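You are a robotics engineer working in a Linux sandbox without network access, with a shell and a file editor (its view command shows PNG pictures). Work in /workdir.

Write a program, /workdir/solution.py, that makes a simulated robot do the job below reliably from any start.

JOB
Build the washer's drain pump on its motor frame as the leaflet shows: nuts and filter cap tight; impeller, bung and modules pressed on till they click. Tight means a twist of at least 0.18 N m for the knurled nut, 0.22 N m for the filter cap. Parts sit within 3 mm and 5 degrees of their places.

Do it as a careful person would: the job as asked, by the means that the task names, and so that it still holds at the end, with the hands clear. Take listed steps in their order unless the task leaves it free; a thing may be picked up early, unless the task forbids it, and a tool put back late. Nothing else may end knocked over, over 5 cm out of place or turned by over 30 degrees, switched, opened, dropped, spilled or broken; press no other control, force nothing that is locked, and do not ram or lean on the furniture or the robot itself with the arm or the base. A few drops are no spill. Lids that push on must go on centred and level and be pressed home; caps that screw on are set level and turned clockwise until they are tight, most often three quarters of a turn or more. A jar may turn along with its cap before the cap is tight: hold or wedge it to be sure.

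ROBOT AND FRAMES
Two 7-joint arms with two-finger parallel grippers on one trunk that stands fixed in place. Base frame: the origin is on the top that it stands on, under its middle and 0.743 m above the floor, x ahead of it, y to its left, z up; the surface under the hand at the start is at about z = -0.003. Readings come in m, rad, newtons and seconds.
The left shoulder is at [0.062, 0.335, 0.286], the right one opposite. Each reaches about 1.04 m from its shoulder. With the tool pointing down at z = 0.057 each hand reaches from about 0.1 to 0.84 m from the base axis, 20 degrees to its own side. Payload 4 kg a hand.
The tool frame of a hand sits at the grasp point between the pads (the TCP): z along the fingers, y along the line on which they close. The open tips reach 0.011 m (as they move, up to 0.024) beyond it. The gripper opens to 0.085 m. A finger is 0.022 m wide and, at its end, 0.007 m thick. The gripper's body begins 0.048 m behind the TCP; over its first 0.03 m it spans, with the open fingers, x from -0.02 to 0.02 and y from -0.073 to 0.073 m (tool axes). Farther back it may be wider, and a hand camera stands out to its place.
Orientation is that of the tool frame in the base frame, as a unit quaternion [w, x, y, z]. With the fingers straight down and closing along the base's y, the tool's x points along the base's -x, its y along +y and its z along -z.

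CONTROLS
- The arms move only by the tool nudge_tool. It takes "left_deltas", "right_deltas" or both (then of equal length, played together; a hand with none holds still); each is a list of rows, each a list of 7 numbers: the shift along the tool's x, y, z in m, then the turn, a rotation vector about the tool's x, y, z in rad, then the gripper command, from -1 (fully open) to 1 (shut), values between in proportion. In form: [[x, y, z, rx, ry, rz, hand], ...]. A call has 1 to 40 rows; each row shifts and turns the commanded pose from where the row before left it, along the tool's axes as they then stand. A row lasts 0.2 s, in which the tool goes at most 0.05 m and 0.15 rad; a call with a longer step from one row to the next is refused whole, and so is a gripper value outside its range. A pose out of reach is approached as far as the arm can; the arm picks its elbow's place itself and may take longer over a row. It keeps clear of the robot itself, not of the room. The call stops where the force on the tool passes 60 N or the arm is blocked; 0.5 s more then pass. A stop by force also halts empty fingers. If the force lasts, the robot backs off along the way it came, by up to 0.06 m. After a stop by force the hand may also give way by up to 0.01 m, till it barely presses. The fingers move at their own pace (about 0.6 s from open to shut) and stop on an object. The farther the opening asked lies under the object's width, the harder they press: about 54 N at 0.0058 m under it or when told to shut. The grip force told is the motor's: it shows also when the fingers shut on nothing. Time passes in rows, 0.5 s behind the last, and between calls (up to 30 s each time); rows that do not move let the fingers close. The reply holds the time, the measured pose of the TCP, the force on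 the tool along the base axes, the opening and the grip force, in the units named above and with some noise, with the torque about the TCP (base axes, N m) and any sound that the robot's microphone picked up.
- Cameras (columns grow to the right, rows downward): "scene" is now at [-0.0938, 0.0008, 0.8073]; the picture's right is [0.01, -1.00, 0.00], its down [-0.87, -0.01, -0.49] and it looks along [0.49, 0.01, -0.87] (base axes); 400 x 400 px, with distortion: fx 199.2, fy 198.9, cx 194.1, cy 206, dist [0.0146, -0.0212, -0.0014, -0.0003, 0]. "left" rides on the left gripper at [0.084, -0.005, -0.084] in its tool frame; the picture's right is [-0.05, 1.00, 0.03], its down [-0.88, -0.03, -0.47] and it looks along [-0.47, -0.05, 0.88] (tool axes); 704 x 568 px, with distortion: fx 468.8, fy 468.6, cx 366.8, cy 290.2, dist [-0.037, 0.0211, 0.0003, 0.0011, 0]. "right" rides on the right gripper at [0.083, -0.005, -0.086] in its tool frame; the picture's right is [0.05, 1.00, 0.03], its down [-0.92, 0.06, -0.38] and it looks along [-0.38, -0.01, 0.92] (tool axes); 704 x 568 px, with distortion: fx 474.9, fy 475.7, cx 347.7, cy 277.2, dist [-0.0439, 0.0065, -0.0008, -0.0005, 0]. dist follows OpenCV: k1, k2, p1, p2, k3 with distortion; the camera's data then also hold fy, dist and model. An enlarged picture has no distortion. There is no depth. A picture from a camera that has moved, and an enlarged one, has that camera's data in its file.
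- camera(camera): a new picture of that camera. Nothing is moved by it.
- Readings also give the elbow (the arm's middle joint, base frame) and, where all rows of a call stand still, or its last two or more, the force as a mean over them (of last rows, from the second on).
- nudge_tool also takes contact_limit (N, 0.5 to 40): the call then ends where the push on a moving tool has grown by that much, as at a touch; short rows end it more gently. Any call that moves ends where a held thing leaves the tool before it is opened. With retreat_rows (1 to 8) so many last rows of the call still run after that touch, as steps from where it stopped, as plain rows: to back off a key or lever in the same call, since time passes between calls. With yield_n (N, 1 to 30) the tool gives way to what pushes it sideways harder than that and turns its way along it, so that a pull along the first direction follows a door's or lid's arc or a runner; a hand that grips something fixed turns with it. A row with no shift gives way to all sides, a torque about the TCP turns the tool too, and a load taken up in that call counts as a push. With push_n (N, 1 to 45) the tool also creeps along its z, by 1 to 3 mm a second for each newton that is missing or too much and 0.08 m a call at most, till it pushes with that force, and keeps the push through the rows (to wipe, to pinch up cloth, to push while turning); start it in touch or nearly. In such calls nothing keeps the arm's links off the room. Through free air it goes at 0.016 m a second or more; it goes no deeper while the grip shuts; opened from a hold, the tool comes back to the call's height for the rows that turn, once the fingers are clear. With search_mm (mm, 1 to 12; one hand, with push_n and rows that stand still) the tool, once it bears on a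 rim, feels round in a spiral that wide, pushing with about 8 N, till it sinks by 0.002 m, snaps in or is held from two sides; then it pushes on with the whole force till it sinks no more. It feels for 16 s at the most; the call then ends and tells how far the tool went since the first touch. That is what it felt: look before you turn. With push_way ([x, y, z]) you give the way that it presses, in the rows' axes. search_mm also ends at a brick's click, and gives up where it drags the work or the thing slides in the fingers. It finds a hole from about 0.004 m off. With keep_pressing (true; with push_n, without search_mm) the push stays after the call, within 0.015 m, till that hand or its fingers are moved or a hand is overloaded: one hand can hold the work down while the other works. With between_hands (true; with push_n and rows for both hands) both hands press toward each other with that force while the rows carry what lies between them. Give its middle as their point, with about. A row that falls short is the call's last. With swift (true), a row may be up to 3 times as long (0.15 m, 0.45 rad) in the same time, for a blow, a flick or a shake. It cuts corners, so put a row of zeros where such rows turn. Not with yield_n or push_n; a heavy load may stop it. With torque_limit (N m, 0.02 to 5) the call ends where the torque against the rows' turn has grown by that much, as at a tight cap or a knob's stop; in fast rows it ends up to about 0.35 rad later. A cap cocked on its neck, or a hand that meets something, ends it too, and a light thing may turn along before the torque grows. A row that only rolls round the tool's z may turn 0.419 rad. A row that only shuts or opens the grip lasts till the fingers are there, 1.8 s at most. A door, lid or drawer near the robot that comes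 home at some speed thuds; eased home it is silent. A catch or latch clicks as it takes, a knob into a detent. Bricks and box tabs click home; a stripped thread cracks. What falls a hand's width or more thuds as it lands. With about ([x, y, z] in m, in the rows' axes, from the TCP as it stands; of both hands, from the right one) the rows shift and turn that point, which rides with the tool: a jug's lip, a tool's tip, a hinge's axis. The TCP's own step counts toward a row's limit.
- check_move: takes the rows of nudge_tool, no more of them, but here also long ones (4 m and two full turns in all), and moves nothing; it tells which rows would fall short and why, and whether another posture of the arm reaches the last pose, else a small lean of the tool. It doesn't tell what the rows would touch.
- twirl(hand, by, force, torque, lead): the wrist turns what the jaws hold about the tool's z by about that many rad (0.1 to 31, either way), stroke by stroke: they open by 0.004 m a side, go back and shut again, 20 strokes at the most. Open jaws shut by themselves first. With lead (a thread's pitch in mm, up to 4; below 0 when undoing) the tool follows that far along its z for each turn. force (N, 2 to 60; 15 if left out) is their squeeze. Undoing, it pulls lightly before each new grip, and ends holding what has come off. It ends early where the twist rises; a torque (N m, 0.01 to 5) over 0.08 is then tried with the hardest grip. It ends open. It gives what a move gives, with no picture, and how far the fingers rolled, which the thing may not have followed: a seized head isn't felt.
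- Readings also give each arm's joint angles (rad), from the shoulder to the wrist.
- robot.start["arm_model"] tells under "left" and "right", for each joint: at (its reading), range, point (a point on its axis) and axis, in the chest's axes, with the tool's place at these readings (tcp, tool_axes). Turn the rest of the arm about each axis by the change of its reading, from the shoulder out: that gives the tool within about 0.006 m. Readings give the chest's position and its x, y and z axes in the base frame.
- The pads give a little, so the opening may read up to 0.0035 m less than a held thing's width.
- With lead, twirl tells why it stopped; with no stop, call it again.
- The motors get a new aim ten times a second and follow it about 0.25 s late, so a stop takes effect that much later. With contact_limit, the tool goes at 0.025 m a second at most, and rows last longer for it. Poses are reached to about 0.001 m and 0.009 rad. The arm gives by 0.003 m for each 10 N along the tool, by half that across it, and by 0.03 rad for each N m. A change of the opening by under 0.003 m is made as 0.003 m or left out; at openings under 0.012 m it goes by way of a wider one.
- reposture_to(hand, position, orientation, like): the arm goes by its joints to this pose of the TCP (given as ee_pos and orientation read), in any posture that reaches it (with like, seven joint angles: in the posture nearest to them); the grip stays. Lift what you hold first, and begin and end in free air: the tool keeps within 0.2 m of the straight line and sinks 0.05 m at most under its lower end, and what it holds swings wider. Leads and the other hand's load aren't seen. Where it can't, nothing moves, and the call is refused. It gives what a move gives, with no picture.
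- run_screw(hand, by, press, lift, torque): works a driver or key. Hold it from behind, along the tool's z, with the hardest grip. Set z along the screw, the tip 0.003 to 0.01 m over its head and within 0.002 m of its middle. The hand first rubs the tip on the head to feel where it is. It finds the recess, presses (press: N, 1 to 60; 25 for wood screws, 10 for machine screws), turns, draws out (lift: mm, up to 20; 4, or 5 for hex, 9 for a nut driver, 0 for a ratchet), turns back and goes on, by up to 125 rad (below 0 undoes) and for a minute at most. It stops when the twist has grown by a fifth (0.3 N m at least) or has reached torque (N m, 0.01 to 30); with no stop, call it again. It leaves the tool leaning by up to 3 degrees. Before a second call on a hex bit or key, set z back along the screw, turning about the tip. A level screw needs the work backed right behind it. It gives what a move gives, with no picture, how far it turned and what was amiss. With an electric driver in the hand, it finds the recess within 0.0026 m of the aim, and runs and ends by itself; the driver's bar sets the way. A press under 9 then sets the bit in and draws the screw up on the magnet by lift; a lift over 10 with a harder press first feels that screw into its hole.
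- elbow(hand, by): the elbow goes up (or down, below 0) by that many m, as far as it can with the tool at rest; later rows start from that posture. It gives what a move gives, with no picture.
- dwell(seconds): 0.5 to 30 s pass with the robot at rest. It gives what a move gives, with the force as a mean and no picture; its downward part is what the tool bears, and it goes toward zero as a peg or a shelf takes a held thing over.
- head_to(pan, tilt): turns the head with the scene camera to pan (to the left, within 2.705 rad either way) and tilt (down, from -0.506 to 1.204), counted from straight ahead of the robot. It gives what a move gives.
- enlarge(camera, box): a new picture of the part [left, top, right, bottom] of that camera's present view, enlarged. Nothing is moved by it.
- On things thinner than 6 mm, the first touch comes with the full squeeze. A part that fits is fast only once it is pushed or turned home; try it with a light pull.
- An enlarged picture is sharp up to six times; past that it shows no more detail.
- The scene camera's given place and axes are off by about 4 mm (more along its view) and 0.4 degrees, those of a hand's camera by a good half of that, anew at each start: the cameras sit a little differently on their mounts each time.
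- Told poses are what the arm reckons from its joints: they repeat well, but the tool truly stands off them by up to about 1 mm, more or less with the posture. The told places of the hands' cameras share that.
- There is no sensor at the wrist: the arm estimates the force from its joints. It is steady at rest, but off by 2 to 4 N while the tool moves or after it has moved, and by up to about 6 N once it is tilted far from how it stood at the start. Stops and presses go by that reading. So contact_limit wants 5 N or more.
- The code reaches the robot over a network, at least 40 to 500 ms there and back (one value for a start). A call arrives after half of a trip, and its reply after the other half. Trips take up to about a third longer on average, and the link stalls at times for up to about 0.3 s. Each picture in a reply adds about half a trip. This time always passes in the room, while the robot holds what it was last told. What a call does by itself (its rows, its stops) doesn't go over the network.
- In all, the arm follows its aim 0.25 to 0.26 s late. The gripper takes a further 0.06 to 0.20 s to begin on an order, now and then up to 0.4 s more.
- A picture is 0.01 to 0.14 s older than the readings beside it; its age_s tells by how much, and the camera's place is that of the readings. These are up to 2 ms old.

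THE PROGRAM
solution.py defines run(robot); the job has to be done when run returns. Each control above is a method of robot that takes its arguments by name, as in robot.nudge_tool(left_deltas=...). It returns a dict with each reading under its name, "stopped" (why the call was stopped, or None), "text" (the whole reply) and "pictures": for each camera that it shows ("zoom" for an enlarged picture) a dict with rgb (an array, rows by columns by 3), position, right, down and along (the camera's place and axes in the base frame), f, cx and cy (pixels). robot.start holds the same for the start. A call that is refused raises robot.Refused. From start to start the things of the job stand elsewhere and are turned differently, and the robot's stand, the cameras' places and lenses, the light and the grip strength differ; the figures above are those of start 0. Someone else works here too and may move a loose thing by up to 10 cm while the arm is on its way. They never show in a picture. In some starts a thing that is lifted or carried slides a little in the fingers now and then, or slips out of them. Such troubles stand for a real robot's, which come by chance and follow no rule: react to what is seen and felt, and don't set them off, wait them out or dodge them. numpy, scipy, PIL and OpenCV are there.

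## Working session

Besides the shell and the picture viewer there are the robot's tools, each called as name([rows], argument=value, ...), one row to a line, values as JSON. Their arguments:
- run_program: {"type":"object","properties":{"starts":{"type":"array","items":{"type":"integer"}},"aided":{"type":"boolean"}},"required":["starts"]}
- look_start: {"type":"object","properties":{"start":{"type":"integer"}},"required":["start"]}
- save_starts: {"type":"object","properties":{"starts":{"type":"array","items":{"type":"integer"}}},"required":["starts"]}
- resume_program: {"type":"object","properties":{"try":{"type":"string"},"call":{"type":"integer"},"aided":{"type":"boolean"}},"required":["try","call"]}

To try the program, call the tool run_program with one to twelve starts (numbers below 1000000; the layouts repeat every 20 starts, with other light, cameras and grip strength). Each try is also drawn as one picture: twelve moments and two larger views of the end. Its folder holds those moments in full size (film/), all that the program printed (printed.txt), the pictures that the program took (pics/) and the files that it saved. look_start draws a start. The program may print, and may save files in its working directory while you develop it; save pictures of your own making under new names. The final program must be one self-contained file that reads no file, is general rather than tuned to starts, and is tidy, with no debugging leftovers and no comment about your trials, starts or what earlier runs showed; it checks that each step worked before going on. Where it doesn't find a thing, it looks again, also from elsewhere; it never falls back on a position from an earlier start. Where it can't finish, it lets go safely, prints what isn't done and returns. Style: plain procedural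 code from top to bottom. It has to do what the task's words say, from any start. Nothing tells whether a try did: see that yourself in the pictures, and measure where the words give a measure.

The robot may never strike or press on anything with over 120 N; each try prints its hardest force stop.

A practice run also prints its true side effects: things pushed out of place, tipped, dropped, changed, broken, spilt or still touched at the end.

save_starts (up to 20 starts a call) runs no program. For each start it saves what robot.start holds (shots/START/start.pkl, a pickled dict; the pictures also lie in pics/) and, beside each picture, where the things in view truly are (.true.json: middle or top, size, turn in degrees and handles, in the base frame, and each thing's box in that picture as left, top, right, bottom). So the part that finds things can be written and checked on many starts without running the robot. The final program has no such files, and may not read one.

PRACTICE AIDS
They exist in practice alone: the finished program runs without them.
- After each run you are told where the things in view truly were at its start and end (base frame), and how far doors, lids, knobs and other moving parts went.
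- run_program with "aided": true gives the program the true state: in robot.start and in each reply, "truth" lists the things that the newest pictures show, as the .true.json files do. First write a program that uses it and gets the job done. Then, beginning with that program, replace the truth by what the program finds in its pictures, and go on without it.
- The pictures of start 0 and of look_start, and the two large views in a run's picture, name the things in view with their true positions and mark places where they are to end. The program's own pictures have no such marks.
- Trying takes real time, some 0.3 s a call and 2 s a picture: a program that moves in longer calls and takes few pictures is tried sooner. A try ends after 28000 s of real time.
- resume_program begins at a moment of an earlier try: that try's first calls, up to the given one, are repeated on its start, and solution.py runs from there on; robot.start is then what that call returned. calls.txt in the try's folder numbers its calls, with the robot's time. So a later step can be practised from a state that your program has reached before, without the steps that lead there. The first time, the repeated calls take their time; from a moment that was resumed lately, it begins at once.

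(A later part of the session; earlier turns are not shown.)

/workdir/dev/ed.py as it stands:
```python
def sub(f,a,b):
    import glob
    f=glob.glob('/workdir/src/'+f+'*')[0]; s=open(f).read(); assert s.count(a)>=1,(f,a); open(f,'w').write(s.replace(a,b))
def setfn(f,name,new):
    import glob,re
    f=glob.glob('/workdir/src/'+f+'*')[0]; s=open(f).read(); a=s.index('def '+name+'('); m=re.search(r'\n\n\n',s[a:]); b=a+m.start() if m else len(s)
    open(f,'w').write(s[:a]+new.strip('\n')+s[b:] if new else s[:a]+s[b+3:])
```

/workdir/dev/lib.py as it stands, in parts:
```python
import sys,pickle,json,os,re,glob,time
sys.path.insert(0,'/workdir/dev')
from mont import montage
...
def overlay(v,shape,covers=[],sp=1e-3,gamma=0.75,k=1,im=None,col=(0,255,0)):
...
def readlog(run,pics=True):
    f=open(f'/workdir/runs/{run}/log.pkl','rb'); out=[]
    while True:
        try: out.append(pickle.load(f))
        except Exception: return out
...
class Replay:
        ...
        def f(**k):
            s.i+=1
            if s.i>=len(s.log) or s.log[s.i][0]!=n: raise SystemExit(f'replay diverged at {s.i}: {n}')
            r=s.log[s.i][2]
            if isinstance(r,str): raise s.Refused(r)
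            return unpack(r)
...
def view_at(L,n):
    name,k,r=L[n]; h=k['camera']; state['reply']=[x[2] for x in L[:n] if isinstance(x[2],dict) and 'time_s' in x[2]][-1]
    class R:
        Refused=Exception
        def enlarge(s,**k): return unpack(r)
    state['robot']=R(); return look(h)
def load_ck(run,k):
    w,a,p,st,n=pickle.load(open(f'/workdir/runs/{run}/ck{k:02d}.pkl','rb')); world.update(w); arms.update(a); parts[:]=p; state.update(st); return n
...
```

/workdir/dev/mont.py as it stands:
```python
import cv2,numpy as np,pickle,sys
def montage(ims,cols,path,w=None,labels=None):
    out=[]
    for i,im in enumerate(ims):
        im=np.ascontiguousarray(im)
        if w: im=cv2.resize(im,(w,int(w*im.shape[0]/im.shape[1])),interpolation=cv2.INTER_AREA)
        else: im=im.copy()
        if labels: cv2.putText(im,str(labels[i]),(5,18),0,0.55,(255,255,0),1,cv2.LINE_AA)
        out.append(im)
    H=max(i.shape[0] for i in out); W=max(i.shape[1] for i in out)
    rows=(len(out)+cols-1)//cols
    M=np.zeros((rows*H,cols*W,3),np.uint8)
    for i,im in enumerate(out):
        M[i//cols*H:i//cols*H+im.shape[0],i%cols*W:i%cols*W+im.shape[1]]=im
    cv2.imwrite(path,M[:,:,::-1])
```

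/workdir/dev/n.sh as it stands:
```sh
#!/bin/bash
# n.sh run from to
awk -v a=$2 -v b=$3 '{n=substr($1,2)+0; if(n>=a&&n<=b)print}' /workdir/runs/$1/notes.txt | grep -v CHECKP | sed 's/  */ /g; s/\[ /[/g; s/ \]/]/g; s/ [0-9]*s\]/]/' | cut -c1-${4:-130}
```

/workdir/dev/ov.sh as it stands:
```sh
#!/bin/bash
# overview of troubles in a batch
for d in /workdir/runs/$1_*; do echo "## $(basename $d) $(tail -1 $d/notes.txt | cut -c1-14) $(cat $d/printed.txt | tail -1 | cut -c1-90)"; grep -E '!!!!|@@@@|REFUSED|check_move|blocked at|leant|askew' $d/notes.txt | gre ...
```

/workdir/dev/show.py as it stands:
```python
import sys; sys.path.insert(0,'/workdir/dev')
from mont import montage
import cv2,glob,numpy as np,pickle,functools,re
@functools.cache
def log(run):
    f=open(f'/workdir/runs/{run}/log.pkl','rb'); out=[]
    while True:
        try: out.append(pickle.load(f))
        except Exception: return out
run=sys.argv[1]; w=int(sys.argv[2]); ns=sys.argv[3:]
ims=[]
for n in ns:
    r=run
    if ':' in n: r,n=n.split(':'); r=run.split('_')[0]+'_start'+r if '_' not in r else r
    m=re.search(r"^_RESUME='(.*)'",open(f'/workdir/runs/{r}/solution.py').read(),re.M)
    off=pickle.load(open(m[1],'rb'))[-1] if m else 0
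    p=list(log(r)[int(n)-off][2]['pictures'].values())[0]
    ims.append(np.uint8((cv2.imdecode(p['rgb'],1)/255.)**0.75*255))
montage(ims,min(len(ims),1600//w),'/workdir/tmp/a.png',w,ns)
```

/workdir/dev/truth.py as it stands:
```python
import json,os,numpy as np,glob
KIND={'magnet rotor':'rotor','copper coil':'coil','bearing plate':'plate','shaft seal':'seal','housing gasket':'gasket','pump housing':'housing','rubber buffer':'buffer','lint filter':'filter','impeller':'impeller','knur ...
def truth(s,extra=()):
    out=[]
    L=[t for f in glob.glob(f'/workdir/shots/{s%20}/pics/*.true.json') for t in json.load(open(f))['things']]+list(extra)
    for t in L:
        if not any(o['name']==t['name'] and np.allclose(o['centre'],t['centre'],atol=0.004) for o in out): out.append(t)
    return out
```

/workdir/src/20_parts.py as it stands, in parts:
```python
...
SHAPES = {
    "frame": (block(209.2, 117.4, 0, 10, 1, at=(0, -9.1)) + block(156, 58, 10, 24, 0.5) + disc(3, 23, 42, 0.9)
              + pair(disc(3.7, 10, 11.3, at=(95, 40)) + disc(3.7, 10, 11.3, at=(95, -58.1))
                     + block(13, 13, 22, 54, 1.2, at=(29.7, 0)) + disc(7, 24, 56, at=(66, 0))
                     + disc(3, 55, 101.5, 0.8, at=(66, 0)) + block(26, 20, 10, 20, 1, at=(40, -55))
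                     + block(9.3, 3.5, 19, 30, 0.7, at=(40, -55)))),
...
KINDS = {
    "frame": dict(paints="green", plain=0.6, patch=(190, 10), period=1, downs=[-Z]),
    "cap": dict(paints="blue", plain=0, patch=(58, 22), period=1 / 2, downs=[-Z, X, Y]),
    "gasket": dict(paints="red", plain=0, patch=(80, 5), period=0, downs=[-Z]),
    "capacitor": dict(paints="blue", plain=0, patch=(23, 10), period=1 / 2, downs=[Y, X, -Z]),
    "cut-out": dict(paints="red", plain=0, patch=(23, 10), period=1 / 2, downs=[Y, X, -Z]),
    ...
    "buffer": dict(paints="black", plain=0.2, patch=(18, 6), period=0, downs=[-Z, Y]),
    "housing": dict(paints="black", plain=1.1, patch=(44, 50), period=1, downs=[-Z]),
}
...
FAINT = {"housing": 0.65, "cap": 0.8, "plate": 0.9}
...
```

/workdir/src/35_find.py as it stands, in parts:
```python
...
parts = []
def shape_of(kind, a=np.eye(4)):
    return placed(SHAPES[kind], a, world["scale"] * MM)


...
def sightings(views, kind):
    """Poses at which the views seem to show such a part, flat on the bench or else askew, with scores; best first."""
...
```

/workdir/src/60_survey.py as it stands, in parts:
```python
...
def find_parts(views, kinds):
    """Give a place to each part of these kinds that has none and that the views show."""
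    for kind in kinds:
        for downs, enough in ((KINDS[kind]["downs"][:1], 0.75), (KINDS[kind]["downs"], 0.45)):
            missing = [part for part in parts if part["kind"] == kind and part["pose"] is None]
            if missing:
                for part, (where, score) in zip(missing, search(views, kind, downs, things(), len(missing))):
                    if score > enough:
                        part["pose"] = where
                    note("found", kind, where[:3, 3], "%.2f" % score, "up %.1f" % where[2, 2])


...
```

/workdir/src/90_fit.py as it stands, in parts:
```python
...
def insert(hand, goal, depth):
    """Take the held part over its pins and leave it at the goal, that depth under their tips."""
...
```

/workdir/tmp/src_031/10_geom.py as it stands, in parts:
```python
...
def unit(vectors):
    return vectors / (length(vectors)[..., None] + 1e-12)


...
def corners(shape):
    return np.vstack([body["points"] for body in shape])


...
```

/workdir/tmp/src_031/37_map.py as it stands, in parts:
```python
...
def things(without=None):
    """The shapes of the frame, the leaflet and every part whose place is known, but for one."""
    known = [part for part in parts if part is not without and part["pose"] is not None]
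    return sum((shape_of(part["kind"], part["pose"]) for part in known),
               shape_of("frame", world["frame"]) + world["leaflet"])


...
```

run_program(starts=[22,24,25,26,29,32,36,37], aided=true)

```text
start 22: the program ran to its end; ended at 3232 s after 1554 calls; force stops 0; side effects: none; picture: runs/035_start22/film.png
truly, at the start (base frame, m): magnet rotor middle [0.355, -0.176, 0.029], turned -24.0 degrees; copper coil middle [0.233, 0.324, 0.011], turned -47.0 degrees; copper coil middle [0.294, 0.254, 0.011], turned 158.0 degrees; bearing plate middle [0.418, 0.385, 0.015], turned 79.0 degrees; housing gasket middle [0.091, 0.163, 0.001]; pump housing middle [0.462, -0.152, 0.028], turned -91.0 degrees; rubber buffer middle [0.327, 0.109, 0.002], turned -53.0 degrees; rubber buffer middle [0.366, -0.308, 0.002], turned 133.0 degrees; lint filter middle [0.645, 0.282, 0.019], turned -77.0 degrees; knurled nut middle [0.355, -0.089, 0.005], turned -11.0 degrees; knurled nut middle [0.166, 0.223, 0.005], turned 154.0 degrees; filter cap middle [0.503, -0.306, 0.018], turned -119.0 degrees; drain bung middle [0.338, 0.029, 0.006], turned 66.0 degrees; cut-out module middle [0.496, -0.249, 0.005], turned -175.0 degrees; capacitor module middle [0.181, -0.305, 0.005], turned 141.0 degrees; leaflet middle [0.668, 0.02, 0.123], turned -89.0 degrees
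truly, at the end (base frame, m): magnet rotor middle [0.444, 0.068, 0.052], turned 27.0 degrees; copper coil middle [0.445, 0.038, 0.035], turned -179.0 degrees; bearing plate middle [0.444, 0.068, 0.063], turned 91.0 degrees; housing gasket middle [0.444, 0.069, 0.063]; pump housing middle [0.445, 0.068, 0.098], turned -89.0 degrees; rubber buffer middle [0.446, 0.002, 0.078], turned -51.0 degrees; lint filter middle [0.445, 0.068, 0.118], turned -126.0 degrees; knurled nut middle [0.446, 0.003, 0.09], turned -111.0 degrees; filter cap middle [0.445, 0.068, 0.137], turned 127.0 degrees; drain bung middle [0.401, 0.067, 0.097], turned 31.0 degrees; cut-out module middle [0.389, 0.105, 0.03], turned -89.0 degrees; drain hose pack middle [0.25, 0.594, 0.029], turned -88.0 degrees; drive belt pack middle [0.318, -0.453, 0.029], turned -114.0 degrees; door seal pack middle [0.518, 0.597, 0.038], turned -106.0 degrees

start 24: the program ran to its end; ended at 1202 s after 559 calls; force stops 0; side effects: none; picture: runs/035_start24/film.png
truly, at the start (base frame, m): magnet rotor middle [0.278, 0.111, 0.029], turned -164.0 degrees; copper coil middle [0.368, 0.129, 0.012], turned 176.0 degrees; copper coil middle [0.318, -0.187, 0.012], turned 154.0 degrees; bearing plate middle [0.272, 0.349, 0.008], turned 67.0 degrees; shaft seal middle [0.494, 0.302, 0.004], turned -51.0 degrees; housing gasket middle [0.186, 0.327, 0.002]; pump housing middle [0.415, -0.088, 0.028], turned 164.0 degrees; rubber buffer middle [0.34, 0.278, 0.003], turned -111.0 degrees; rubber buffer middle [0.298, -0.325, 0.003], turned 126.0 degrees; lint filter middle [0.422, 0.227, 0.02], turned -55.0 degrees; impeller middle [0.422, 0.311, 0.005], turned 168.0 degrees; knurled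 nut middle [0.194, -0.003, 0.006], turned -25.0 degrees; knurled nut middle [0.156, -0.263, 0.006], turned 55.0 degrees; filter cap middle [0.459, -0.298, 0.018], turned 150.0 degrees; cut-out module middle [0.347, 0.072, 0.006], turned -180.0 degrees; capacitor module middle [0.315, 0.143, 0.006], turned -1.0 degrees
truly, at the end (base frame, m): copper coil middle [0.475, 0.118, 0.034], turned 174.0 degrees; bearing plate middle [0.471, 0.09, 0.061], turned 84.0 degrees; shaft seal middle [0.471, 0.09, 0.064], turned 67.0 degrees; housing gasket middle [0.469, 0.09, 0.062]; pump housing middle [0.416, -0.089, 0.028], turned 164.0 degrees; rubber buffer middle [0.298, -0.325, 0.003], turned 126.0 degrees; lint filter middle [0.422, 0.227, 0.02], turned -55.0 degrees; impeller middle [0.454, 0.212, 0.005], turned 171.0 degrees; knurled nut middle [0.194, -0.003, 0.006], turned -25.0 degrees; knurled nut middle [0.156, -0.263, 0.006], turned 55.0 degrees; filter cap middle [0.459, -0.298, 0.018], turned 150.0 degrees; cut-out module middle [0.347, 0.072, 0.006], turned -180.0 degrees; capacitor module middle [0.315, 0.143, 0.006], turned -1.0 degrees; drain hose pack middle [0.424, 0.605, 0.028], turned -38.0 degrees; drive belt pack middle [0.332, -0.438, 0.028], turned -84.0 degrees
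Gave up, as the fingers met something on the way to the impeller. Not fitted: impeller, housing, buffer, buffer, nut, nut, filter, cap, capacitor, cut-out, bung

start 25: the program ran to its end; ended at 2970 s after 1359 calls; force stops 0; side effects: none; picture: runs/035_start25/film.png
truly, at the start (base frame, m): magnet rotor middle [0.305, -0.404, 0.024], turned -23.0 degrees; copper coil middle [0.336, -0.073, 0.006], turned -33.0 degrees; bearing plate middle [0.59, 0.231, 0.011], turned -17.0 degrees; housing gasket middle [0.135, -0.06, -0.004]; pump housing middle [0.443, -0.367, 0.023], turned -90.0 degrees; rubber buffer middle [0.325, -0.281, -0.003], turned 166.0 degrees; lint filter middle [0.441, 0.037, 0.015], turned 160.0 degrees; impeller middle [0.515, 0.07, 0.0], turned 121.0 degrees; knurled nut middle [0.207, -0.189, 0.0], turned -160.0 degrees; filter cap middle [0.32, -0.162, 0.013], turned -124.0 degrees; drain bung middle [0.538, -0.099, 0.002], turned 2.0 degrees; cut-out module middle [0.236, -0.1, 0.0], turned -20.0 degrees; capacitor module middle [0.585, -0.419, 0.0], turned -148.0 degrees; leaflet middle [0.682, -0.129, 0.121], turned -97.0 degrees; ribbed rest middle [0.479, 0.24, -0.001], turned -154.0 degrees; inlet valve pack middle [0.577, -0.66, 0.073], turned -158.0 degrees
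truly, at the end (base frame, m): bearing plate middle [0.466, -0.108, 0.057], turned -93.0 degrees; pump housing middle [0.466, -0.107, 0.092], turned 87.0 degrees; lint filter middle [0.467, -0.107, 0.112], turned 24.0 degrees; impeller middle [0.466, -0.108, 0.075], turned 87.0 degrees; filter cap middle [0.466, -0.107, 0.13], turned 13.0 degrees; drain bung middle [0.538, -0.099, 0.002], turned 2.0 degrees; cut-out module middle [0.236, -0.1, 0.0], turned -20.0 degrees; capacitor module middle [0.558, -0.268, 0.006], turned -16.0 degrees; drive belt pack middle [0.34, -0.634, 0.024], turned -86.0 degrees; drain hose pack middle [0.356, 0.43, 0.024], turned -107.0 degrees; inlet valve pack middle [0.577, -0.66, 0.073], turned -158.0 degrees; wall bracket pack middle [0.397, 0.852, 0.024], turned -94.0 degrees
Gave up, as the capacitor lies where neither hand gets at it. Not fitted: capacitor, cut-out, bung

start 26: the program ran to its end; ended at 2817 s after 1166 calls; force stops 0; side effects: none; picture: runs/035_start26/film.png
truly, at the start (base frame, m): magnet rotor middle [0.419, 0.307, 0.028], turned -91.0 degrees; copper coil middle [0.56, -0.021, 0.011], turned 114.0 degrees; copper coil middle [0.268, 0.148, 0.011], turned -18.0 degrees; bearing plate middle [0.336, 0.395, 0.007], turned -25.0 degrees; shaft seal middle [0.514, -0.189, 0.003], turned -1.0 degrees; housing gasket middle [0.258, -0.009, 0.001]; pump housing middle [0.609, -0.368, 0.027], turned 86.0 degrees; lint filter middle [0.404, -0.256, 0.019], turned 97.0 degrees; impeller middle [0.394, -0.159, 0.004], turned 90.0 degrees; knurled nut middle [0.31, -0.11, 0.005], turned 35.0 degrees; knurled nut middle [0.338, -0.054, 0.005], turned 137.0 degrees; filter cap middle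 [0.262, -0.329, 0.017], turned -170.0 degrees; cut-out module middle [0.404, 0.139, 0.005], turned 132.0 degrees; capacitor module middle [0.464, -0.395, 0.005], turned -109.0 degrees; leaflet middle [0.701, -0.022, 0.137], turned -94.0 degrees; ribbed rest middle [0.505, 0.304, 0.003], turned -86.0 degrees
truly, at the end (base frame, m): magnet rotor middle [0.482, -0.007, 0.05], turned -179.0 degrees; copper coil middle [0.484, 0.021, 0.033], turned 86.0 degrees; copper coil middle [0.48, -0.036, 0.033], turned -4.0 degrees; bearing plate middle [0.483, -0.007, 0.06], turned 86.0 degrees; shaft seal middle [0.482, -0.007, 0.063], turned 26.0 degrees; housing gasket middle [0.481, -0.006, 0.061]; pump housing middle [0.482, -0.007, 0.094], turned -94.0 degrees; impeller middle [0.482, -0.007, 0.078], turned 86.0 degrees; knurled nut middle [0.478, -0.069, 0.086], turned -5.0 degrees; knurled nut middle [0.486, 0.055, 0.086], turned -42.0 degrees; filter cap middle [0.482, -0.007, 0.132], turned -96.0 degrees; drain bung middle [0.44, -0.005, 0.093], turned 58.0 degrees; cut-out module middle [0.433, 0.034, 0.029], turned 87.0 degrees; drive belt pack middle [0.314, -0.521, 0.027], turned -86.0 degrees; drain hose pack middle [0.4, 0.544, 0.027], turned -92.0 degrees

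start 29: the program ran to its end; ended at 788 s after 432 calls; force stops 0; side effects: none; picture: runs/035_start29/film.png
truly, at the start (base frame, m): magnet rotor middle [0.243, 0.104, 0.02], turned 21.0 degrees; copper coil middle [0.356, -0.103, 0.004], turned -34.0 degrees; copper coil middle [0.246, -0.319, 0.004], turned -78.0 degrees; bearing plate middle [0.471, 0.427, 0.009], turned -18.0 degrees; shaft seal middle [0.321, -0.026, -0.004], turned -102.0 degrees; housing gasket middle [0.35, 0.287, -0.006]; pump housing middle [0.563, -0.27, 0.019], turned 152.0 degrees; rubber buffer middle [0.346, 0.086, -0.005], turned 2.0 degrees; rubber buffer middle [0.346, 0.043, -0.005], turned 17.0 degrees; lint filter middle [0.514, 0.259, 0.012], turned 171.0 degrees; impeller middle [0.386, 0.042, -0.003], turned -142.0 degrees; knurled nut middle [0.387, 0.192, -0.002], turned 66.0 degrees; knurled nut middle [0.429, 0.335, -0.002], turned 99.0 degrees; filter cap middle [0.273, 0.32, 0.01], turned 125.0 degrees; cut-out module middle [0.45, -0.053, -0.002], turned -102.0 degrees; capacitor module middle [0.47, -0.095, -0.002], turned -18.0 degrees
truly, at the end (base frame, m): bearing plate middle [0.473, 0.057, 0.053], turned -95.0 degrees; housing gasket middle [0.471, 0.057, 0.053]; pump housing middle [0.563, -0.27, 0.019], turned 152.0 degrees; rubber buffer middle [0.346, 0.086, -0.005], turned 2.0 degrees; rubber buffer middle [0.341, 0.05, -0.005], turned 25.0 degrees; lint filter middle [0.514, 0.259, 0.012], turned 171.0 degrees; impeller middle [0.397, 0.061, -0.003], turned -140.0 degrees; knurled nut middle [0.387, 0.192, -0.002], turned 66.0 degrees; knurled nut middle [0.429, 0.335, -0.002], turned 99.0 degrees; filter cap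 middle [0.273, 0.32, 0.01], turned 125.0 degrees; drain hose pack middle [0.373, 0.599, 0.022], turned -84.0 degrees; drive belt pack middle [0.269, -0.452, 0.022], turned -103.0 degrees
Gave up, as the fingers met something on the way to the impeller. Not fitted: impeller, housing, buffer, buffer, nut, nut, filter, cap, capacitor, cut-out, bung

start 32: the program ran to its end; ended at 2667 s after 1008 calls; force stops 0; side effects: none; picture: runs/035_start32/film.png
truly, at the start (base frame, m): magnet rotor middle [0.283, -0.22, 0.029], turned 10.0 degrees; copper coil middle [0.227, -0.075, 0.011], turned 74.0 degrees; copper coil middle [0.346, 0.003, 0.011], turned 64.0 degrees; bearing plate middle [0.325, 0.392, 0.008], turned 89.0 degrees; shaft seal middle [0.314, -0.164, 0.003], turned -57.0 degrees; housing gasket middle [0.54, 0.383, 0.001]; pump housing middle [0.519, -0.157, 0.028], turned -102.0 degrees; rubber buffer middle [0.359, -0.074, 0.002], turned -148.0 degrees; rubber buffer middle [0.34, 0.204, 0.002], turned 133.0 degrees; lint filter middle [0.434, -0.373, 0.019], turned -100.0 degrees; impeller middle [0.334, 0.132, 0.004], turned 73.0 degrees; knurled nut middle [0.39, -0.354, 0.005], turned -85.0 degrees; knurled nut middle [0.22, 0.098, 0.005], turned 109.0 degrees; filter cap middle [0.395, 0.191, 0.018], turned -176.0 degrees; drain bung middle [0.565, -0.373, 0.006], turned -2.0 degrees; cut-out module middle [0.651, -0.179, 0.005], turned 74.0 degrees
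truly, at the end (base frame, m): copper coil middle [0.464, 0.061, 0.035], turned 95.0 degrees; bearing plate middle [0.465, 0.032, 0.063], turned 95.0 degrees; shaft seal middle [0.466, 0.032, 0.066], turned -21.0 degrees; housing gasket middle [0.465, 0.033, 0.064]; pump housing middle [0.476, -0.126, 0.035], turned -29.0 degrees; rubber buffer middle [0.359, -0.074, 0.002], turned -148.0 degrees; rubber buffer middle [0.34, 0.204, 0.002], turned 133.0 degrees; lint filter middle [0.434, -0.373, 0.019], turned -100.0 degrees; impeller middle [0.466, 0.032, 0.081], turned 6.0 degrees; knurled nut middle [0.39, -0.354, 0.005], turned -85.0 degrees; knurled nut middle [0.22, 0.098, 0.005], turned 109.0 degrees; filter cap middle [0.395, 0.191, 0.018], turned -176.0 degrees; drain bung middle [0.565, -0.373, 0.006], turned -2.0 degrees; cut-out module middle [0.651, -0.179, 0.005], turned 74.0 degrees; capacitor module middle [0.278, -0.034, 0.005], turned -164.0 degrees; drain hose pack middle [0.281, 0.567, 0.028], turned -85.0 degrees
Gave up, as the housing was not found. Not fitted: housing, buffer, buffer, nut, nut, filter, cap, capacitor, cut-out, bung

start 36: the program ran to its end; ended at 2706 s after 1056 calls; force stops 0; side effects: none; picture: runs/035_start36/film.png
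truly, at the start (base frame, m): magnet rotor middle [0.314, 0.534, 0.024], turned -131.0 degrees; copper coil middle [0.106, 0.009, 0.007], turned 49.0 degrees; copper coil middle [0.274, 0.5, 0.007], turned -130.0 degrees; bearing plate middle [0.584, 0.428, 0.003], turned 120.0 degrees; shaft seal middle [0.381, -0.167, -0.002], turned -98.0 degrees; housing gasket middle [0.341, 0.372, -0.004]; pump housing middle [0.455, -0.04, 0.023], turned -80.0 degrees; rubber buffer middle [0.461, 0.551, -0.003], turned 92.0 degrees; rubber buffer middle [0.284, 0.255, -0.003], turned -120.0 degrees; lint filter middle [0.475, -0.223, 0.015], turned -92.0 degrees; impeller middle [0.339, 0.251, 0.0], turned 152.0 degrees; knurled nut middle [0.271, 0.083, 0.0], turned 112.0 degrees; knurled nut middle [0.407, -0.294, 0.0], turned -100.0 degrees; filter cap middle [0.318, 0.158, 0.013], turned -102.0 degrees; drain bung middle [0.293, -0.125, 0.002], turned 42.0 degrees; cut-out module middle [0.246, 0.181, 0.0], turned -112.0 degrees
truly, at the end (base frame, m): bearing plate middle [0.44, 0.148, 0.057], turned -95.0 degrees; pump housing middle [0.44, 0.147, 0.093], turned -95.0 degrees; rubber buffer middle [0.434, 0.085, 0.073], turned 11.0 degrees; lint filter middle [0.475, -0.223, 0.015], turned -92.0 degrees; knurled nut middle [0.353, 0.136, 0.006], turned -149.0 degrees; filter cap middle [0.316, 0.16, 0.013], turned -101.0 degrees; capacitor module middle [0.062, -0.075, 0.0], turned -94.0 degrees; drive belt pack middle [0.258, -0.351, 0.093], turned -135.0 degrees; drain hose pack middle [0.372, 0.702, 0.024], turned -93.0 degrees
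Gave up, as the nut lies where neither hand gets at it. Not fitted: nut, filter, cap, capacitor, cut-out, bung

start 37: the program ran to its end; ended at 612 s after 308 calls; force stops 0; side effects: none; picture: runs/035_start37/film.png
truly, at the start (base frame, m): magnet rotor middle [0.302, 0.157, 0.026], turned -80.0 degrees; copper coil middle [0.367, -0.005, 0.009], turned 103.0 degrees; copper coil middle [0.461, -0.267, 0.009], turned -124.0 degrees; bearing plate middle [0.368, 0.275, 0.006], turned 165.0 degrees; shaft seal middle [0.287, -0.271, 0.001], turned -32.0 degrees; pump housing middle [0.531, -0.11, 0.025], turned -132.0 degrees; rubber buffer middle [0.574, 0.017, 0.0], turned 160.0 degrees; rubber buffer middle [0.369, 0.044, 0.0], turned 81.0 degrees; lint filter middle [0.325, -0.12, 0.017], turned -3.0 degrees; impeller middle [0.308, 0.111, 0.002], turned -61.0 degrees; knurled nut middle [0.302, -0.051, 0.003], turned 92.0 degrees; knurled nut middle [0.52, 0.252, 0.003], turned -126.0 degrees; filter cap middle [0.267, 0.367, 0.016], turned 128.0 degrees; drain bung middle [0.517, 0.02, 0.004], turned 54.0 degrees; cut-out module middle [0.37, -0.209, 0.003], turned 160.0 degrees; capacitor module middle [0.554, 0.201, 0.003], turned -8.0 degrees
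truly, at the end (base frame, m): magnet rotor middle [0.323, 0.187, 0.01], turned -49.0 degrees; copper coil middle [0.367, -0.005, 0.009], turned 103.0 degrees; copper coil middle [0.461, -0.267, 0.009], turned -124.0 degrees; bearing plate middle [0.368, 0.275, 0.006], turned 165.0 degrees; shaft seal middle [0.287, -0.271, 0.001], turned -32.0 degrees; housing gasket middle [0.227, 0.547, -0.001]; pump housing middle [0.531, -0.11, 0.025], turned -132.0 degrees; rubber buffer middle [0.574, 0.017, 0.0], turned 160.0 degrees; lint filter middle [0.325, -0.12, 0.017], turned -3.0 degrees; impeller middle [0.334, 0.178, 0.002], turned 17.0 degrees; knurled nut middle [0.302, -0.051, 0.003], turned 92.0 degrees; knurled nut middle [0.52, 0.252, 0.003], turned -126.0 degrees; filter cap middle [0.267, 0.367, 0.016], turned 128.0 degrees; cut-out module middle [0.37, -0.209, 0.003], turned 160.0 degrees; capacitor module middle [0.554, 0.201, 0.003], turned -8.0 degrees; drain hose pack middle [0.363, 0.635, 0.025], turned -126.0 degrees
Gave up, as the rotor is not between the fingers. Not fitted: rotor, coil, coil, plate, gasket, seal, impeller, housing, buffer, buffer, nut, nut, filter, cap, capacitor, cut-out, bung
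```

```bash
cd /workdir; sed -i "s/grep -v -E \"on purpose|left the tool\"/grep -v -E \"on purpose|left the tool\" | awk '\/slipped out\/ \&\& p~\/@@@@\/ {p=\$0; next} {k=\$0; sub(\/^[^]]*]\/,\"\",k); if(k!=q)print; q=k; p=\$0}'/" dev/ov.sh; dev/ov.sh 035 60 | cut -c1-900
```

```text
## 035_start22 [1552 3227s] p 
[156] @coil [315] @seal [394] ! impeller slipped [456] @housing [544] @buffer [638] @nut [676] ! nut slipped [783] @nut [820] ! nut is not between the fingers [869] ! nut is not where it was [974] @filter [1068] @cap [1155] @capacitor [1315] @cut-out [1403] @bung [1489] ! bung slipped 
## 035_start24 [556 1196s] !! Gave up, as the fingers met something on the way to the impeller. Not fitted: impeller, ho
[245] @gasket [326] ! seal is not between the fingers [331] ! seal is not where it was [363] @seal [439] @impeller [474] blocked at [-0.58 1.01 5.63] [475] ! fingers met something on the way to the impeller [484] blocked at [1.39 0.5 6.12] [485] ! fingers met something on the way to the impeller [494] blocked at [0.07 -0.39 5.81] [495] ! fingers met something on the way to the impeller [504] blocked at [0.53 -0.26 4.1] [505] ! fingers met something on the way to the impeller [505] ! impeller lies where neither hand gets at it [537] blocked at [0.77 0.18 5.83] [538] ! fingers met something on the way to the impeller [545] blocked at [-0.36 0.06 5.72] [546] ! fingers met something on the way to the impeller [555] blocked at [0.83 -0.76 6.01] [556] ! fingers met something on the way to the impeller 
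## 035_start25 [1357 2962s] ! Gave up, as the capacitor lies where neither hand gets at it. Not fitted: capacitor, cut-o
[105] ! rotor slipped [136] @rotor [262] ! rotor slipped [347] @coil [385] blocked at [-0.29 -0.37 50.81] [386] ! fingers met something on the way to the coil [554] @seal [655] @housing [769] @nut [924] @filter [1052] @cap [1145] @capacitor [1175] ! capacitor lies where neither hand gets at it 
## 035_start26 [1164 2809s] p 
[133] @coil [228] @plate [316] ! gasket is not firmly in its seat [441] @housing [532] @buffer [598] ! nut is not between the fingers [603] ! nut is not where it was [678] @nut [790] @filter [852] @cap [947] @capacitor [1063] @bung 
## 035_start29 [429 781s] !!! Gave up, as the fingers met something on the way to the impeller. Not fitted: impeller, ho
[162] @coil [324] ! impeller is not where it was [354] blocked at [0.18 0.09 6.59] [355] ! fingers met something on the way to the impeller [364] blocked at [-0.17 1.19 5.89] [365] ! fingers met something on the way to the impeller [372] blocked at [1.21 0.95 6.39] [373] ! fingers met something on the way to the impeller [382] blocked at [0.21 0.5 6.18] [383] ! fingers met something on the way to the impeller [392] blocked at [0.44 -0.17 8.9] [393] ! fingers met something on the way to the impeller [402] blocked at [1.68 0.21 9.2] [403] ! fingers met something on the way to the impeller [410] blocked at [0.1 -0.35 9.59] [411] ! fingers met something on the way to the impeller [420] blocked at [0.79 0.78 6.74] [421] ! fingers met something on the way to the impeller [428] blocked at [-0.56 -0.57 9.] [429] ! fingers met something on the way to the impeller 
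## 035_start32 [1006 2631s] ! Gave up, as the housing was not found. Not fitted: housing, buffer, buffer, nut, nut, filt
[154] ! coil is not between the fingers [159] ! coil is not where it was [226] @plate [312] ! gasket is not firmly in its seat [341] ! gasket has swung round in the fingers [447] ! seal is not firmly in its seat [500] @housing [591] ! housing was not found [922] ! housing is not between the fingers [928] ! housing is not where it was [1006] ! housing was not found 
## 035_start36 [1053 2669s] ! Gave up, as the nut lies where neither hand gets at it. Not fitted: nut, filter, cap, capa
[148] @coil [226] ! plate slipped [257] @plate [381] @impeller [418] blocked at [-0.28 0.71 2.96] [419] ! fingers met something on the way to the impeller [429] blocked at [-1.38 0.21 6.05] [430] ! fingers met something on the way to the impeller [570] @buffer [664] @nut [698] ! nut is not between the fingers [733] ! nut slipped [874] @nut [899] ! nut lies where neither hand gets at it 
## 035_start37 [305 607s] !!! Gave up, as the rotor is not between the fingers. Not fitted: rotor, coil, coil, plate, ga
[58] ! right camera does not make out the frame [164] @rotor [228] blocked at [-0.29 0.21 3.01] [229] ! fingers met something on the way to the rotor [236] blocked at [1.13 0.63 11.39] [237] ! fingers met something on the way to the rotor [250] ! rotor is not between the fingers 
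```

```bash
cd /workdir && f(){ echo "# $1"; dev/n.sh 035_start$1 $2 $3 125 | grep -v -E "kept|frame|untwist|now |elbow"; }; f 29 320 365; f 24 439 485; f 36 381 470 | head -24
```

```text
# 29
[324] sight impeller right 0.00 [11.1 -4.8 0.] [-0. -0. 4.05]
[324] !!!! TROUBLE the impeller is not where it was
[336] seems impeller [397.09 60.56 -3.3] 0.82 up -1.0
[345] pic examined impeller 3 [('0.92', 'up 1.00', '-0')]
[348] sight impeller left 0.95 [0.01 -0.46 0.] [-0.04 0.02 0.42]
[348] pic foot impeller -0.00 0.00
[348] == plan impeller left 1.86 lean 10 
[352] sight impeller left 0.95 [-0.03 -0.22 0.] [-0.02 -0.02 0.07]
[354] blocked at [0.18 0.09 6.59]
[355] !!!! TROUBLE the fingers met something on the way to the impeller
[355] == plan impeller right 1.86 lean -10 
[362] sight impeller right 0.97 [0.15 0.41 -0.] [0.02 0. -0.14]
[364] blocked at [-0.17 1.19 5.89]
[365] !!!! TROUBLE the fingers met something on the way to the impeller
[365] == plan impeller right 1.86 lean 10 
# 24
[439] @@@@ DROP impeller [0.47 0.16 0.14] thud
[440] !!!! TROUBLE dropped on purpose
[441] slip 0.09 0.09 [-0. -0.04 -2.55] [0.01 -0.77 -0.02] gap 0.13
[443] !!!! TROUBLE the impeller slipped out of the fingers
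[452] seems impeller [453.38 211.35 5.38] 0.93 up -1.0
[463] pic examined impeller 3 [('0.93', 'up -1.00', '0')]
[466] sight impeller left 0.98 [0.33 0.52 0.01] [-0.03 0. -0.15]
[466] pic foot impeller 1.04 0.00
[466] == plan impeller right 1.61 lean 0 halfway
[472] sight impeller right 0.90 [0.17 -0.67 0.01] [-0.02 -0. 0.01]
[474] blocked at [-0.58 1.01 5.63]
[475] !!!! TROUBLE the fingers met something on the way to the impeller
[475] == plan impeller left 1.58 lean 0 halfway
[482] sight impeller left 0.91 [-0.47 0.3 0.01] [-0.02 -0.02 0.]
[484] blocked at [1.39 0.5 6.12]
[485] !!!! TROUBLE the fingers met something on the way to the impeller
[485] == plan impeller right 1.70 lean -0 halfway
# 36
[381] @@@@ DROP impeller [0.44 0.15 0.13] None
[382] !!!! TROUBLE dropped on purpose
[383] slip 0.20 0.23 [-0.18 0.02 -0.79] [-0.01 4.19 0.39] gap 3.93
[385] !!!! TROUBLE the impeller slipped out of the fingers
[396] seems impeller [432.54 366.23 -0.23] 0.73 up -1.0
[405] pic examined impeller 3 [('0.93', 'up -1.00', '0')]
[408] sight impeller left 0.94 [-0.54 -0.86 0.01] [0.04 -0. 0.06]
[408] pic foot impeller 1.20 0.00
[408] == plan impeller right 0.09 lean 40 halfway
[416] sight impeller right 0.96 [0.63 -0.15 0.01] [0.03 -0. -0.22]
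[418] blocked at [-0.28 0.71 2.96]
[419] !!!! TROUBLE the fingers met something on the way to the impeller
[419] == plan impeller left 0.21 lean -40 halfway
[427] sight impeller left 0.89 [-1.58 0.81 0.01] [0.01 0. 0.27]
[429] blocked at [-1.38 0.21 6.05]
[430] !!!! TROUBLE the fingers met something on the way to the impeller
[430] == plan impeller left 0.25 lean -40 halfway
[435] sight impeller left 0.79 [1.59 -1.63 0.01] [-0. -0. 0.24]
[439] gripped 23.2 of 22.8, 48 N, 0.82 [-0.94 0.22 -0.17] [0.5 -0.23 -2.13]
[463] pic examined impeller 3 [('0.77', 'up 0.00', '-0')]
[466] sight impeller right 0.88 [0.07 0.22 0.01] [-0.01 0.01 0.1]
[466] pic foot impeller 0.17 0.00
[469] sight impeller right 0.89 [0.02 -0.38 0.] [-0.03 -0.04 -0.2]
```

```bash
cd /workdir && f(){ echo "# $1"; dev/n.sh 035_start$1 $2 $3 125 | grep -v -E "kept|frame|untwist|now |elbow|purpose|slip"; }; f 25 1145 1175|head -14; f 25 347 386;  f 32 500 591 | head; f 32 890 928; f 36 664 733; f 36 874 899|head -7; f 37 164 262; f 37 0 60
```

```text
# 25
[1145] @@@@ DROP capacitor [0.51 -0.19 0.17] thud
[1158] seems capacitor [558.38 -267.26 4.93] 0.73 up 1.0
[1171] pic examined capacitor 3 [('0.84', 'up 1.00', '-0'), ('0.64', 'up -0.00', '-0')]
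[1175] sight capacitor right 0.88 [-0.06 -0.04 0.] [-0.01 -0.01 -0.01]
[1175] pic foot capacitor 0.00 0.00
[1175] !!!! TROUBLE the capacitor lies where neither hand gets at it
# 25
[347] @@@@ DROP coil [0.33 -0.48 0.22] thud
[362] seems coil [425.85 -528.76 5.95] 0.80 up -0.0
[374] pic examined coil 3 [('0.92', 'up 0.00', '-0'), ('0.55', 'up 1.00', '0')]
[378] sight coil right 0.96 [0.29 0.68 -0.02] [-0.02 0.01 -0.23]
[378] pic foot coil 1.22 0.00
[378] == plan coil right 0.63 lean -20 halfway
[383] sight coil right 0.95 [0.29 0. -0.02] [-0.04 0.02 -0.01]
[385] blocked at [-0.29 -0.37 50.81]
[386] !!!! TROUBLE the fingers met something on the way to the coil
[386] == plan shove coil right 0.31 [0.07 -0.01] [-0.07 -0.47 -0.88]
# 32
[500] @@@@ DROP housing [0.48 0. 0.19] None
[515] seems housing [471.68 -146.2 27.5] 0.24 up 1.0
[515] seems housing [443.96 -335.45 53.56] 0.19 up -0.8
[515] seems housing [441.09 -353.33 38.88] 0.15 up -0.7
[524] seems housing [453.38 -147.95 33.56] 0.61 up -0.5
[535] pic examined housing 3 [('0.19', 'up -0.34', '-2'), ('0.18', 'up -0.33', '31')]
[535] seems housing [506.35 54.55 27.5] 0.38 up 1.0
[546] pic examined housing 3 [('0.32', 'up 0.04', '30'), ('0.26', 'up -0.32', '79')]
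[582] seems housing [497.2 28.95 86.75] 0.35 up -0.8
# 32
[898] seems housing [453.07 -148.06 33.33] 0.69 up -0.5
[909] pic examined housing 3 [('0.59', 'up -0.48', '-0'), ('0.21', 'up -0.66', '8')]
[909] == plan housing left 0.12 lean -48 halfway
[916] sight housing left 0.69 [-0.76 0.85 -0.14] [0.33 0.08 0.16]
[920] gripped 41.3 of 51.4, 0 N, 0.15 [-0.38 -0.02 0.32] [0.71 0.76 -1.21]
[922] !!!! TROUBLE the housing is not between the fingers
[922] == plan housing left 0.11 lean -48 halfway
[928] sight housing left 0.10 [38.61 10.06 0.] [0.02 0. -2.03]
[928] !!!! TROUBLE the housing is not where it was
# 36
[664] @@@@ DROP nut [0.47 -0.1 0.11] None
[677] seems nut [501.59 -156.04 0.25] 0.61 up -1.0
[686] pic examined nut 3 [('0.85', 'up -1.00', '-0')]
[686] == plan nut left 0.05 lean 50 halfway
[692] sight nut left 0.88 [0.22 0.28 0.] [0.01 0.01 1.27]
[696] gripped 15.2 of 25.1, 0 N, 0.26 [0.21 -0.48 -0.97] [-0.3 0.09 -0.36]
[698] !!!! TROUBLE the nut is not between the fingers
[698] == plan nut left 0.05 lean 50 halfway
[703] sight nut left 0.91 [8.61 -8.02 0.] [0.02 0.02 1.05]
[707] gripped 15.5 of 25.1, 0 N, 0.29 [0.24 -0.08 -0.15] [0.03 0.6 0.04]
[709] !!!! TROUBLE the nut is not between the fingers
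[709] == plan nut left 0.05 lean 50 halfway
[714] sight nut left 0.88 [6.78 -6.5 0.] [0.02 0.03 -2.22]
[718] gripped 15.2 of 25.1, 0 N, 0.31 [0.49 0.04 -0.15] [0.62 0.44 0.74]
[720] !!!! TROUBLE the nut is not between the fingers
[720] == plan nut left 0.05 lean 50 halfway
[725] sight nut left 0.89 [7.06 -7.89 0.] [0.02 0.02 -1.27]
[729] gripped 24.5 of 25.1, 58 N, 0.84 [0.17 -0.29 -0.22] [0.07 0.2 0.08]
# 36
[874] @@@@ DROP nut [0.4 0.16 0.18] thud
[887] seems nut [353.25 136.77 5.57] 0.82 up 0.0
[899] pic examined nut 3 [('0.71', 'up -0.00', '-0'), ('0.45', 'up 1.00', '0')]
[899] !!!! TROUBLE the nut lies where neither hand gets at it
# 37
[164] @@@@ DROP rotor [0.39 0.15 0.11] None
[179] seems rotor [318.95 117.51 10.79] 0.74 up 0.2
[188] pic examined rotor 3 [('0.70', 'up 0.14', '-1'), ('0.27', 'up 1.00', '-0')]
[188] == plan shove rotor right 0.31 [0.02 0.07] [0. 0. -1.]
[194] sight rotor right 0.82 [0.34 0.88 -0.02] [-0.01 -0.01 -0.14]
[197] shoved None [-0.15 1.41 -0.13]
[211] seems rotor [320.43 180.27 6.78] 0.67 up 0.0
[220] pic examined rotor 3 [('0.70', 'up 0.14', '0'), ('0.15', 'up 0.94', '94')]
[220] == plan rotor right 0.08 lean 42 halfway
[226] sight rotor right 0.77 [-1.32 0.85 -0.01] [-0. -0.02 -0.29]
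[228] blocked at [-0.29 0.21 3.01]
[229] !!!! TROUBLE the fingers met something on the way to the rotor
[229] == plan rotor right 0.16 lean -22 halfway
[234] sight rotor right 0.66 [2.01 -1.03 0.01] [0. 0.03 0.12]
[236] blocked at [1.13 0.63 11.39]
[237] !!!! TROUBLE the fingers met something on the way to the rotor
[237] == plan rotor left 0.07 lean -32 halfway
[244] sight rotor left 0.84 [0.71 -0.02 -0.02] [-0. -0.01 0.82]
[248] gripped 23.5 of 21.5, 43 N, 0.00 [-1.26 0.39 -1.51] [0. 0. 0.]
[250] !!!! TROUBLE the rotor is not between the fingers
[250] == plan rotor left 0.09 lean -32 halfway
[255] sight rotor left 0.88 [1.03 -0.36 -0.03] [-0. -0.04 2.11]
[259] gripped 23.5 of 21.5, 43 N, 0.00 [-1.88 -0.14 -1.45] [0. 0. 0.]
[261] !!!! TROUBLE the rotor is not between the fingers
[261] == plan rotor left 0.09 lean -32 halfway
# 37
```

```bash
cd /workdir && python dev/show.py 035_start4 400 29:352 24:472 36:416 36:427 25:1158 25:383 32:909 32:920 36:696 36:887 37:226 37:248 2>&1 | tail -3
```

```text
(no output)
```

View /workdir/tmp/a.png

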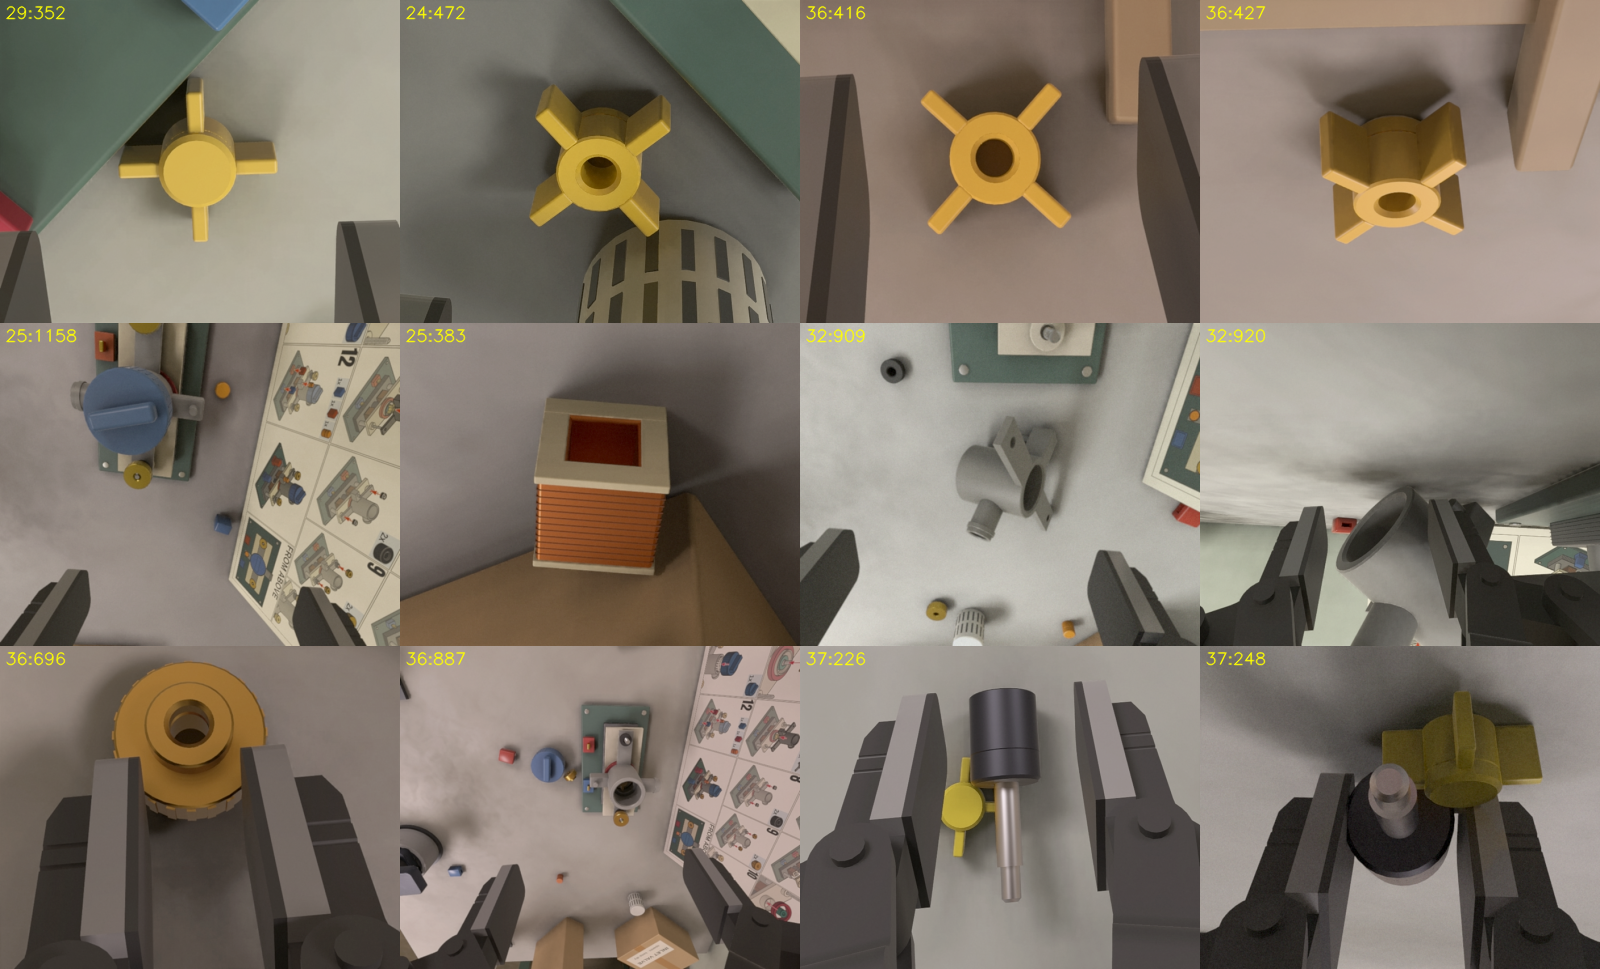

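```bash
cd /workdir && cat > tmp/t.py <<'E'
exec(open('dev/lib.py').read())
from scipy.spatial import ConvexHull
for kind,c in (('housing',[0,0,22]),('cap',[0,0,21]),('nut',[0,0,9]),('rotor',[0,0,19])):
    P=corners(SHAPES[kind]); h=ConvexHull(P); c=np.array(c,float); out=[]
    for s,e in zip(h.simplices,h.equations):
        d=-(e[:3]@c+e[3]); q=c+d*e[:3]
        w=np.linalg.lstsq(np.vstack([P[s].T,np.ones(3)]),np.r_[q,1],rcond=None)[0]
        if (w>-1e-6).all(): out.append((*e[:3].round(3),round(d,1)) if kind=='housing' else (round(e[2],2),round(d)))
    print(kind,np.array(sorted(set(out))))
E
python tmp/t.py; dev/n.sh 035_start37 0 130 | head
```

```text
housing [[-0.731 -0.     0.682 46.   ]
 [-0.724 -0.057  0.687 46.   ]
 [-0.724  0.057  0.687 46.   ]
 [-0.708 -0.17   0.685 45.9  ]
 [-0.708  0.17   0.685 45.9  ]
 [-0.599  0.569  0.563 43.7  ]
 [-0.545  0.838  0.043 50.9  ]
 [-0.518 -0.728  0.45  41.   ]
 [-0.146  0.606  0.782 47.1  ]
 [-0.048  0.606  0.794 47.2  ]
 [-0.     0.    -1.    22.   ]
 [-0.    -0.     1.    40.   ]
 [-0.     1.    -0.    53.5  ]
 [ 0.048  0.606  0.794 47.2  ]
 [ 0.146  0.606  0.782 47.1  ]
 [ 0.518 -0.728  0.45  41.   ]
 [ 0.545  0.838  0.043 50.9  ]
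 [ 0.599  0.569  0.563 43.7  ]
 [ 0.708 -0.17   0.685 45.9  ]
 [ 0.708  0.17   0.685 45.9  ]
 [ 0.724 -0.057  0.687 46.   ]
 [ 0.724  0.057  0.687 46.   ]
 [ 0.731  0.     0.682 46.   ]]
cap [[-1.   21.  ]
 [-0.   29.  ]
 [ 0.48 29.  ]
 [ 0.49 29.  ]
 [ 0.5  29.  ]
 [ 0.71 29.  ]
 [ 0.86 20.  ]
 [ 1.   21.  ]]
nut [[-1.   9. ]
 [-0.8 11. ]
 [ 0.  13. ]
 [ 1.   6. ]]
rotor [[-1. 19.]
 [-0. 11.]
 [ 1. 45.]]
[58] !!!! TROUBLE the right camera does not make out the frame
[122] right [489.3 132.14 -4.37] 0.9312729530587831
```

```bash
cd /workdir && cat > tmp/e.py <<'E'
import sys; sys.path.insert(0,'/workdir/dev')
from ed import *
sub('20','''patch=(44, 50), period=1, downs=[-Z]),''','''patch=(44, 50), period=1, downs=[-Z, *unit(np.array(
        [[0.52, -0.73, 0.45], [-0.52, -0.73, 0.45], [0.6, 0.57, 0.56], [-0.6, 0.57, 0.56]])), Z]),''')
sub('20','period=1 / 2, downs=[-Z, X, Y]),','period=1 / 2, downs=[-Z, X, Y, unit(0.51 * Y + 0.86 * Z)]),')
sub('60','[:1], 0.75), (KINDS[kind]["downs"], 0.45))','[:1], 0.75 * FAINT.get(kind, 1)), (KINDS[kind]["downs"], 0.45))')
E
python tmp/e.py; cat > tmp/t.py <<'E'
exec(open('dev/lib.py').read())
L=readlog('035_start32'); load_ck('035_start32',7); p=parts[7]; p['pose']=None; ims=[]
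for a,b in ((505,515),(525,535),(899,909)):
    views=[view_at(L,n) for n in range(a,b+1) if L[n][0]=='enlarge']
    t=time.time(); f=sightings(views,'housing'); print([(round(s,2),w[2,:3]) for w,s in f[:2]],time.time()-t)
    ims+=[overlay(v,shape_of('housing',f[0][0]),things(),2e-3) for v in views[:2]]
montage(ims,3,'tmp/a.png',530)
E
python tmp/t.py; grep -h "found housing" runs/03[05]*/notes.txt | awk '{print $(NF-2),$NF}' | tr '\n' ' '
```

```text
[(np.float64(0.61), array([-0.515,  0.726, -0.456])), (np.float64(0.32), array([ 0.518,  0.728, -0.449]))] 95.31870937347412
[(np.float64(0.6), array([-0.531,  0.702, -0.474])), (np.float64(0.32), array([ 0., -0., -1.]))] 49.4525945186615
[(np.float64(0.59), array([-0.531,  0.701, -0.476])), (np.float64(0.3), array([-0., -0., -1.]))] 59.14070177078247
-0. 0.5841167197750594 -0. 0.5200905244283036 -0. 0.5737517408050404 -0.39 0.7208869650924598 -0. 0.582305449035625 -0. 0.6010600027985493 -0.15 0.6257563221833552 -0.13 0.6016803603692799 -0. 0.7500008916518179 -0.04 0.5905222396563001 -0. 0.647778929865212 -0.09 0.5467349332527449 -0.23 0.646884720249743 0.55 1.0 0.55 1.0 0.68 1.0 0.68 1.0 0.52 1.0 0.52 1.0 0.75 1.0 0.68 1.0 0.68 1.0 0.61 1.0 0.61 1.0 0.58 1.0 0.58 1.0 0.59 1.0 0.59 1.0 
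```

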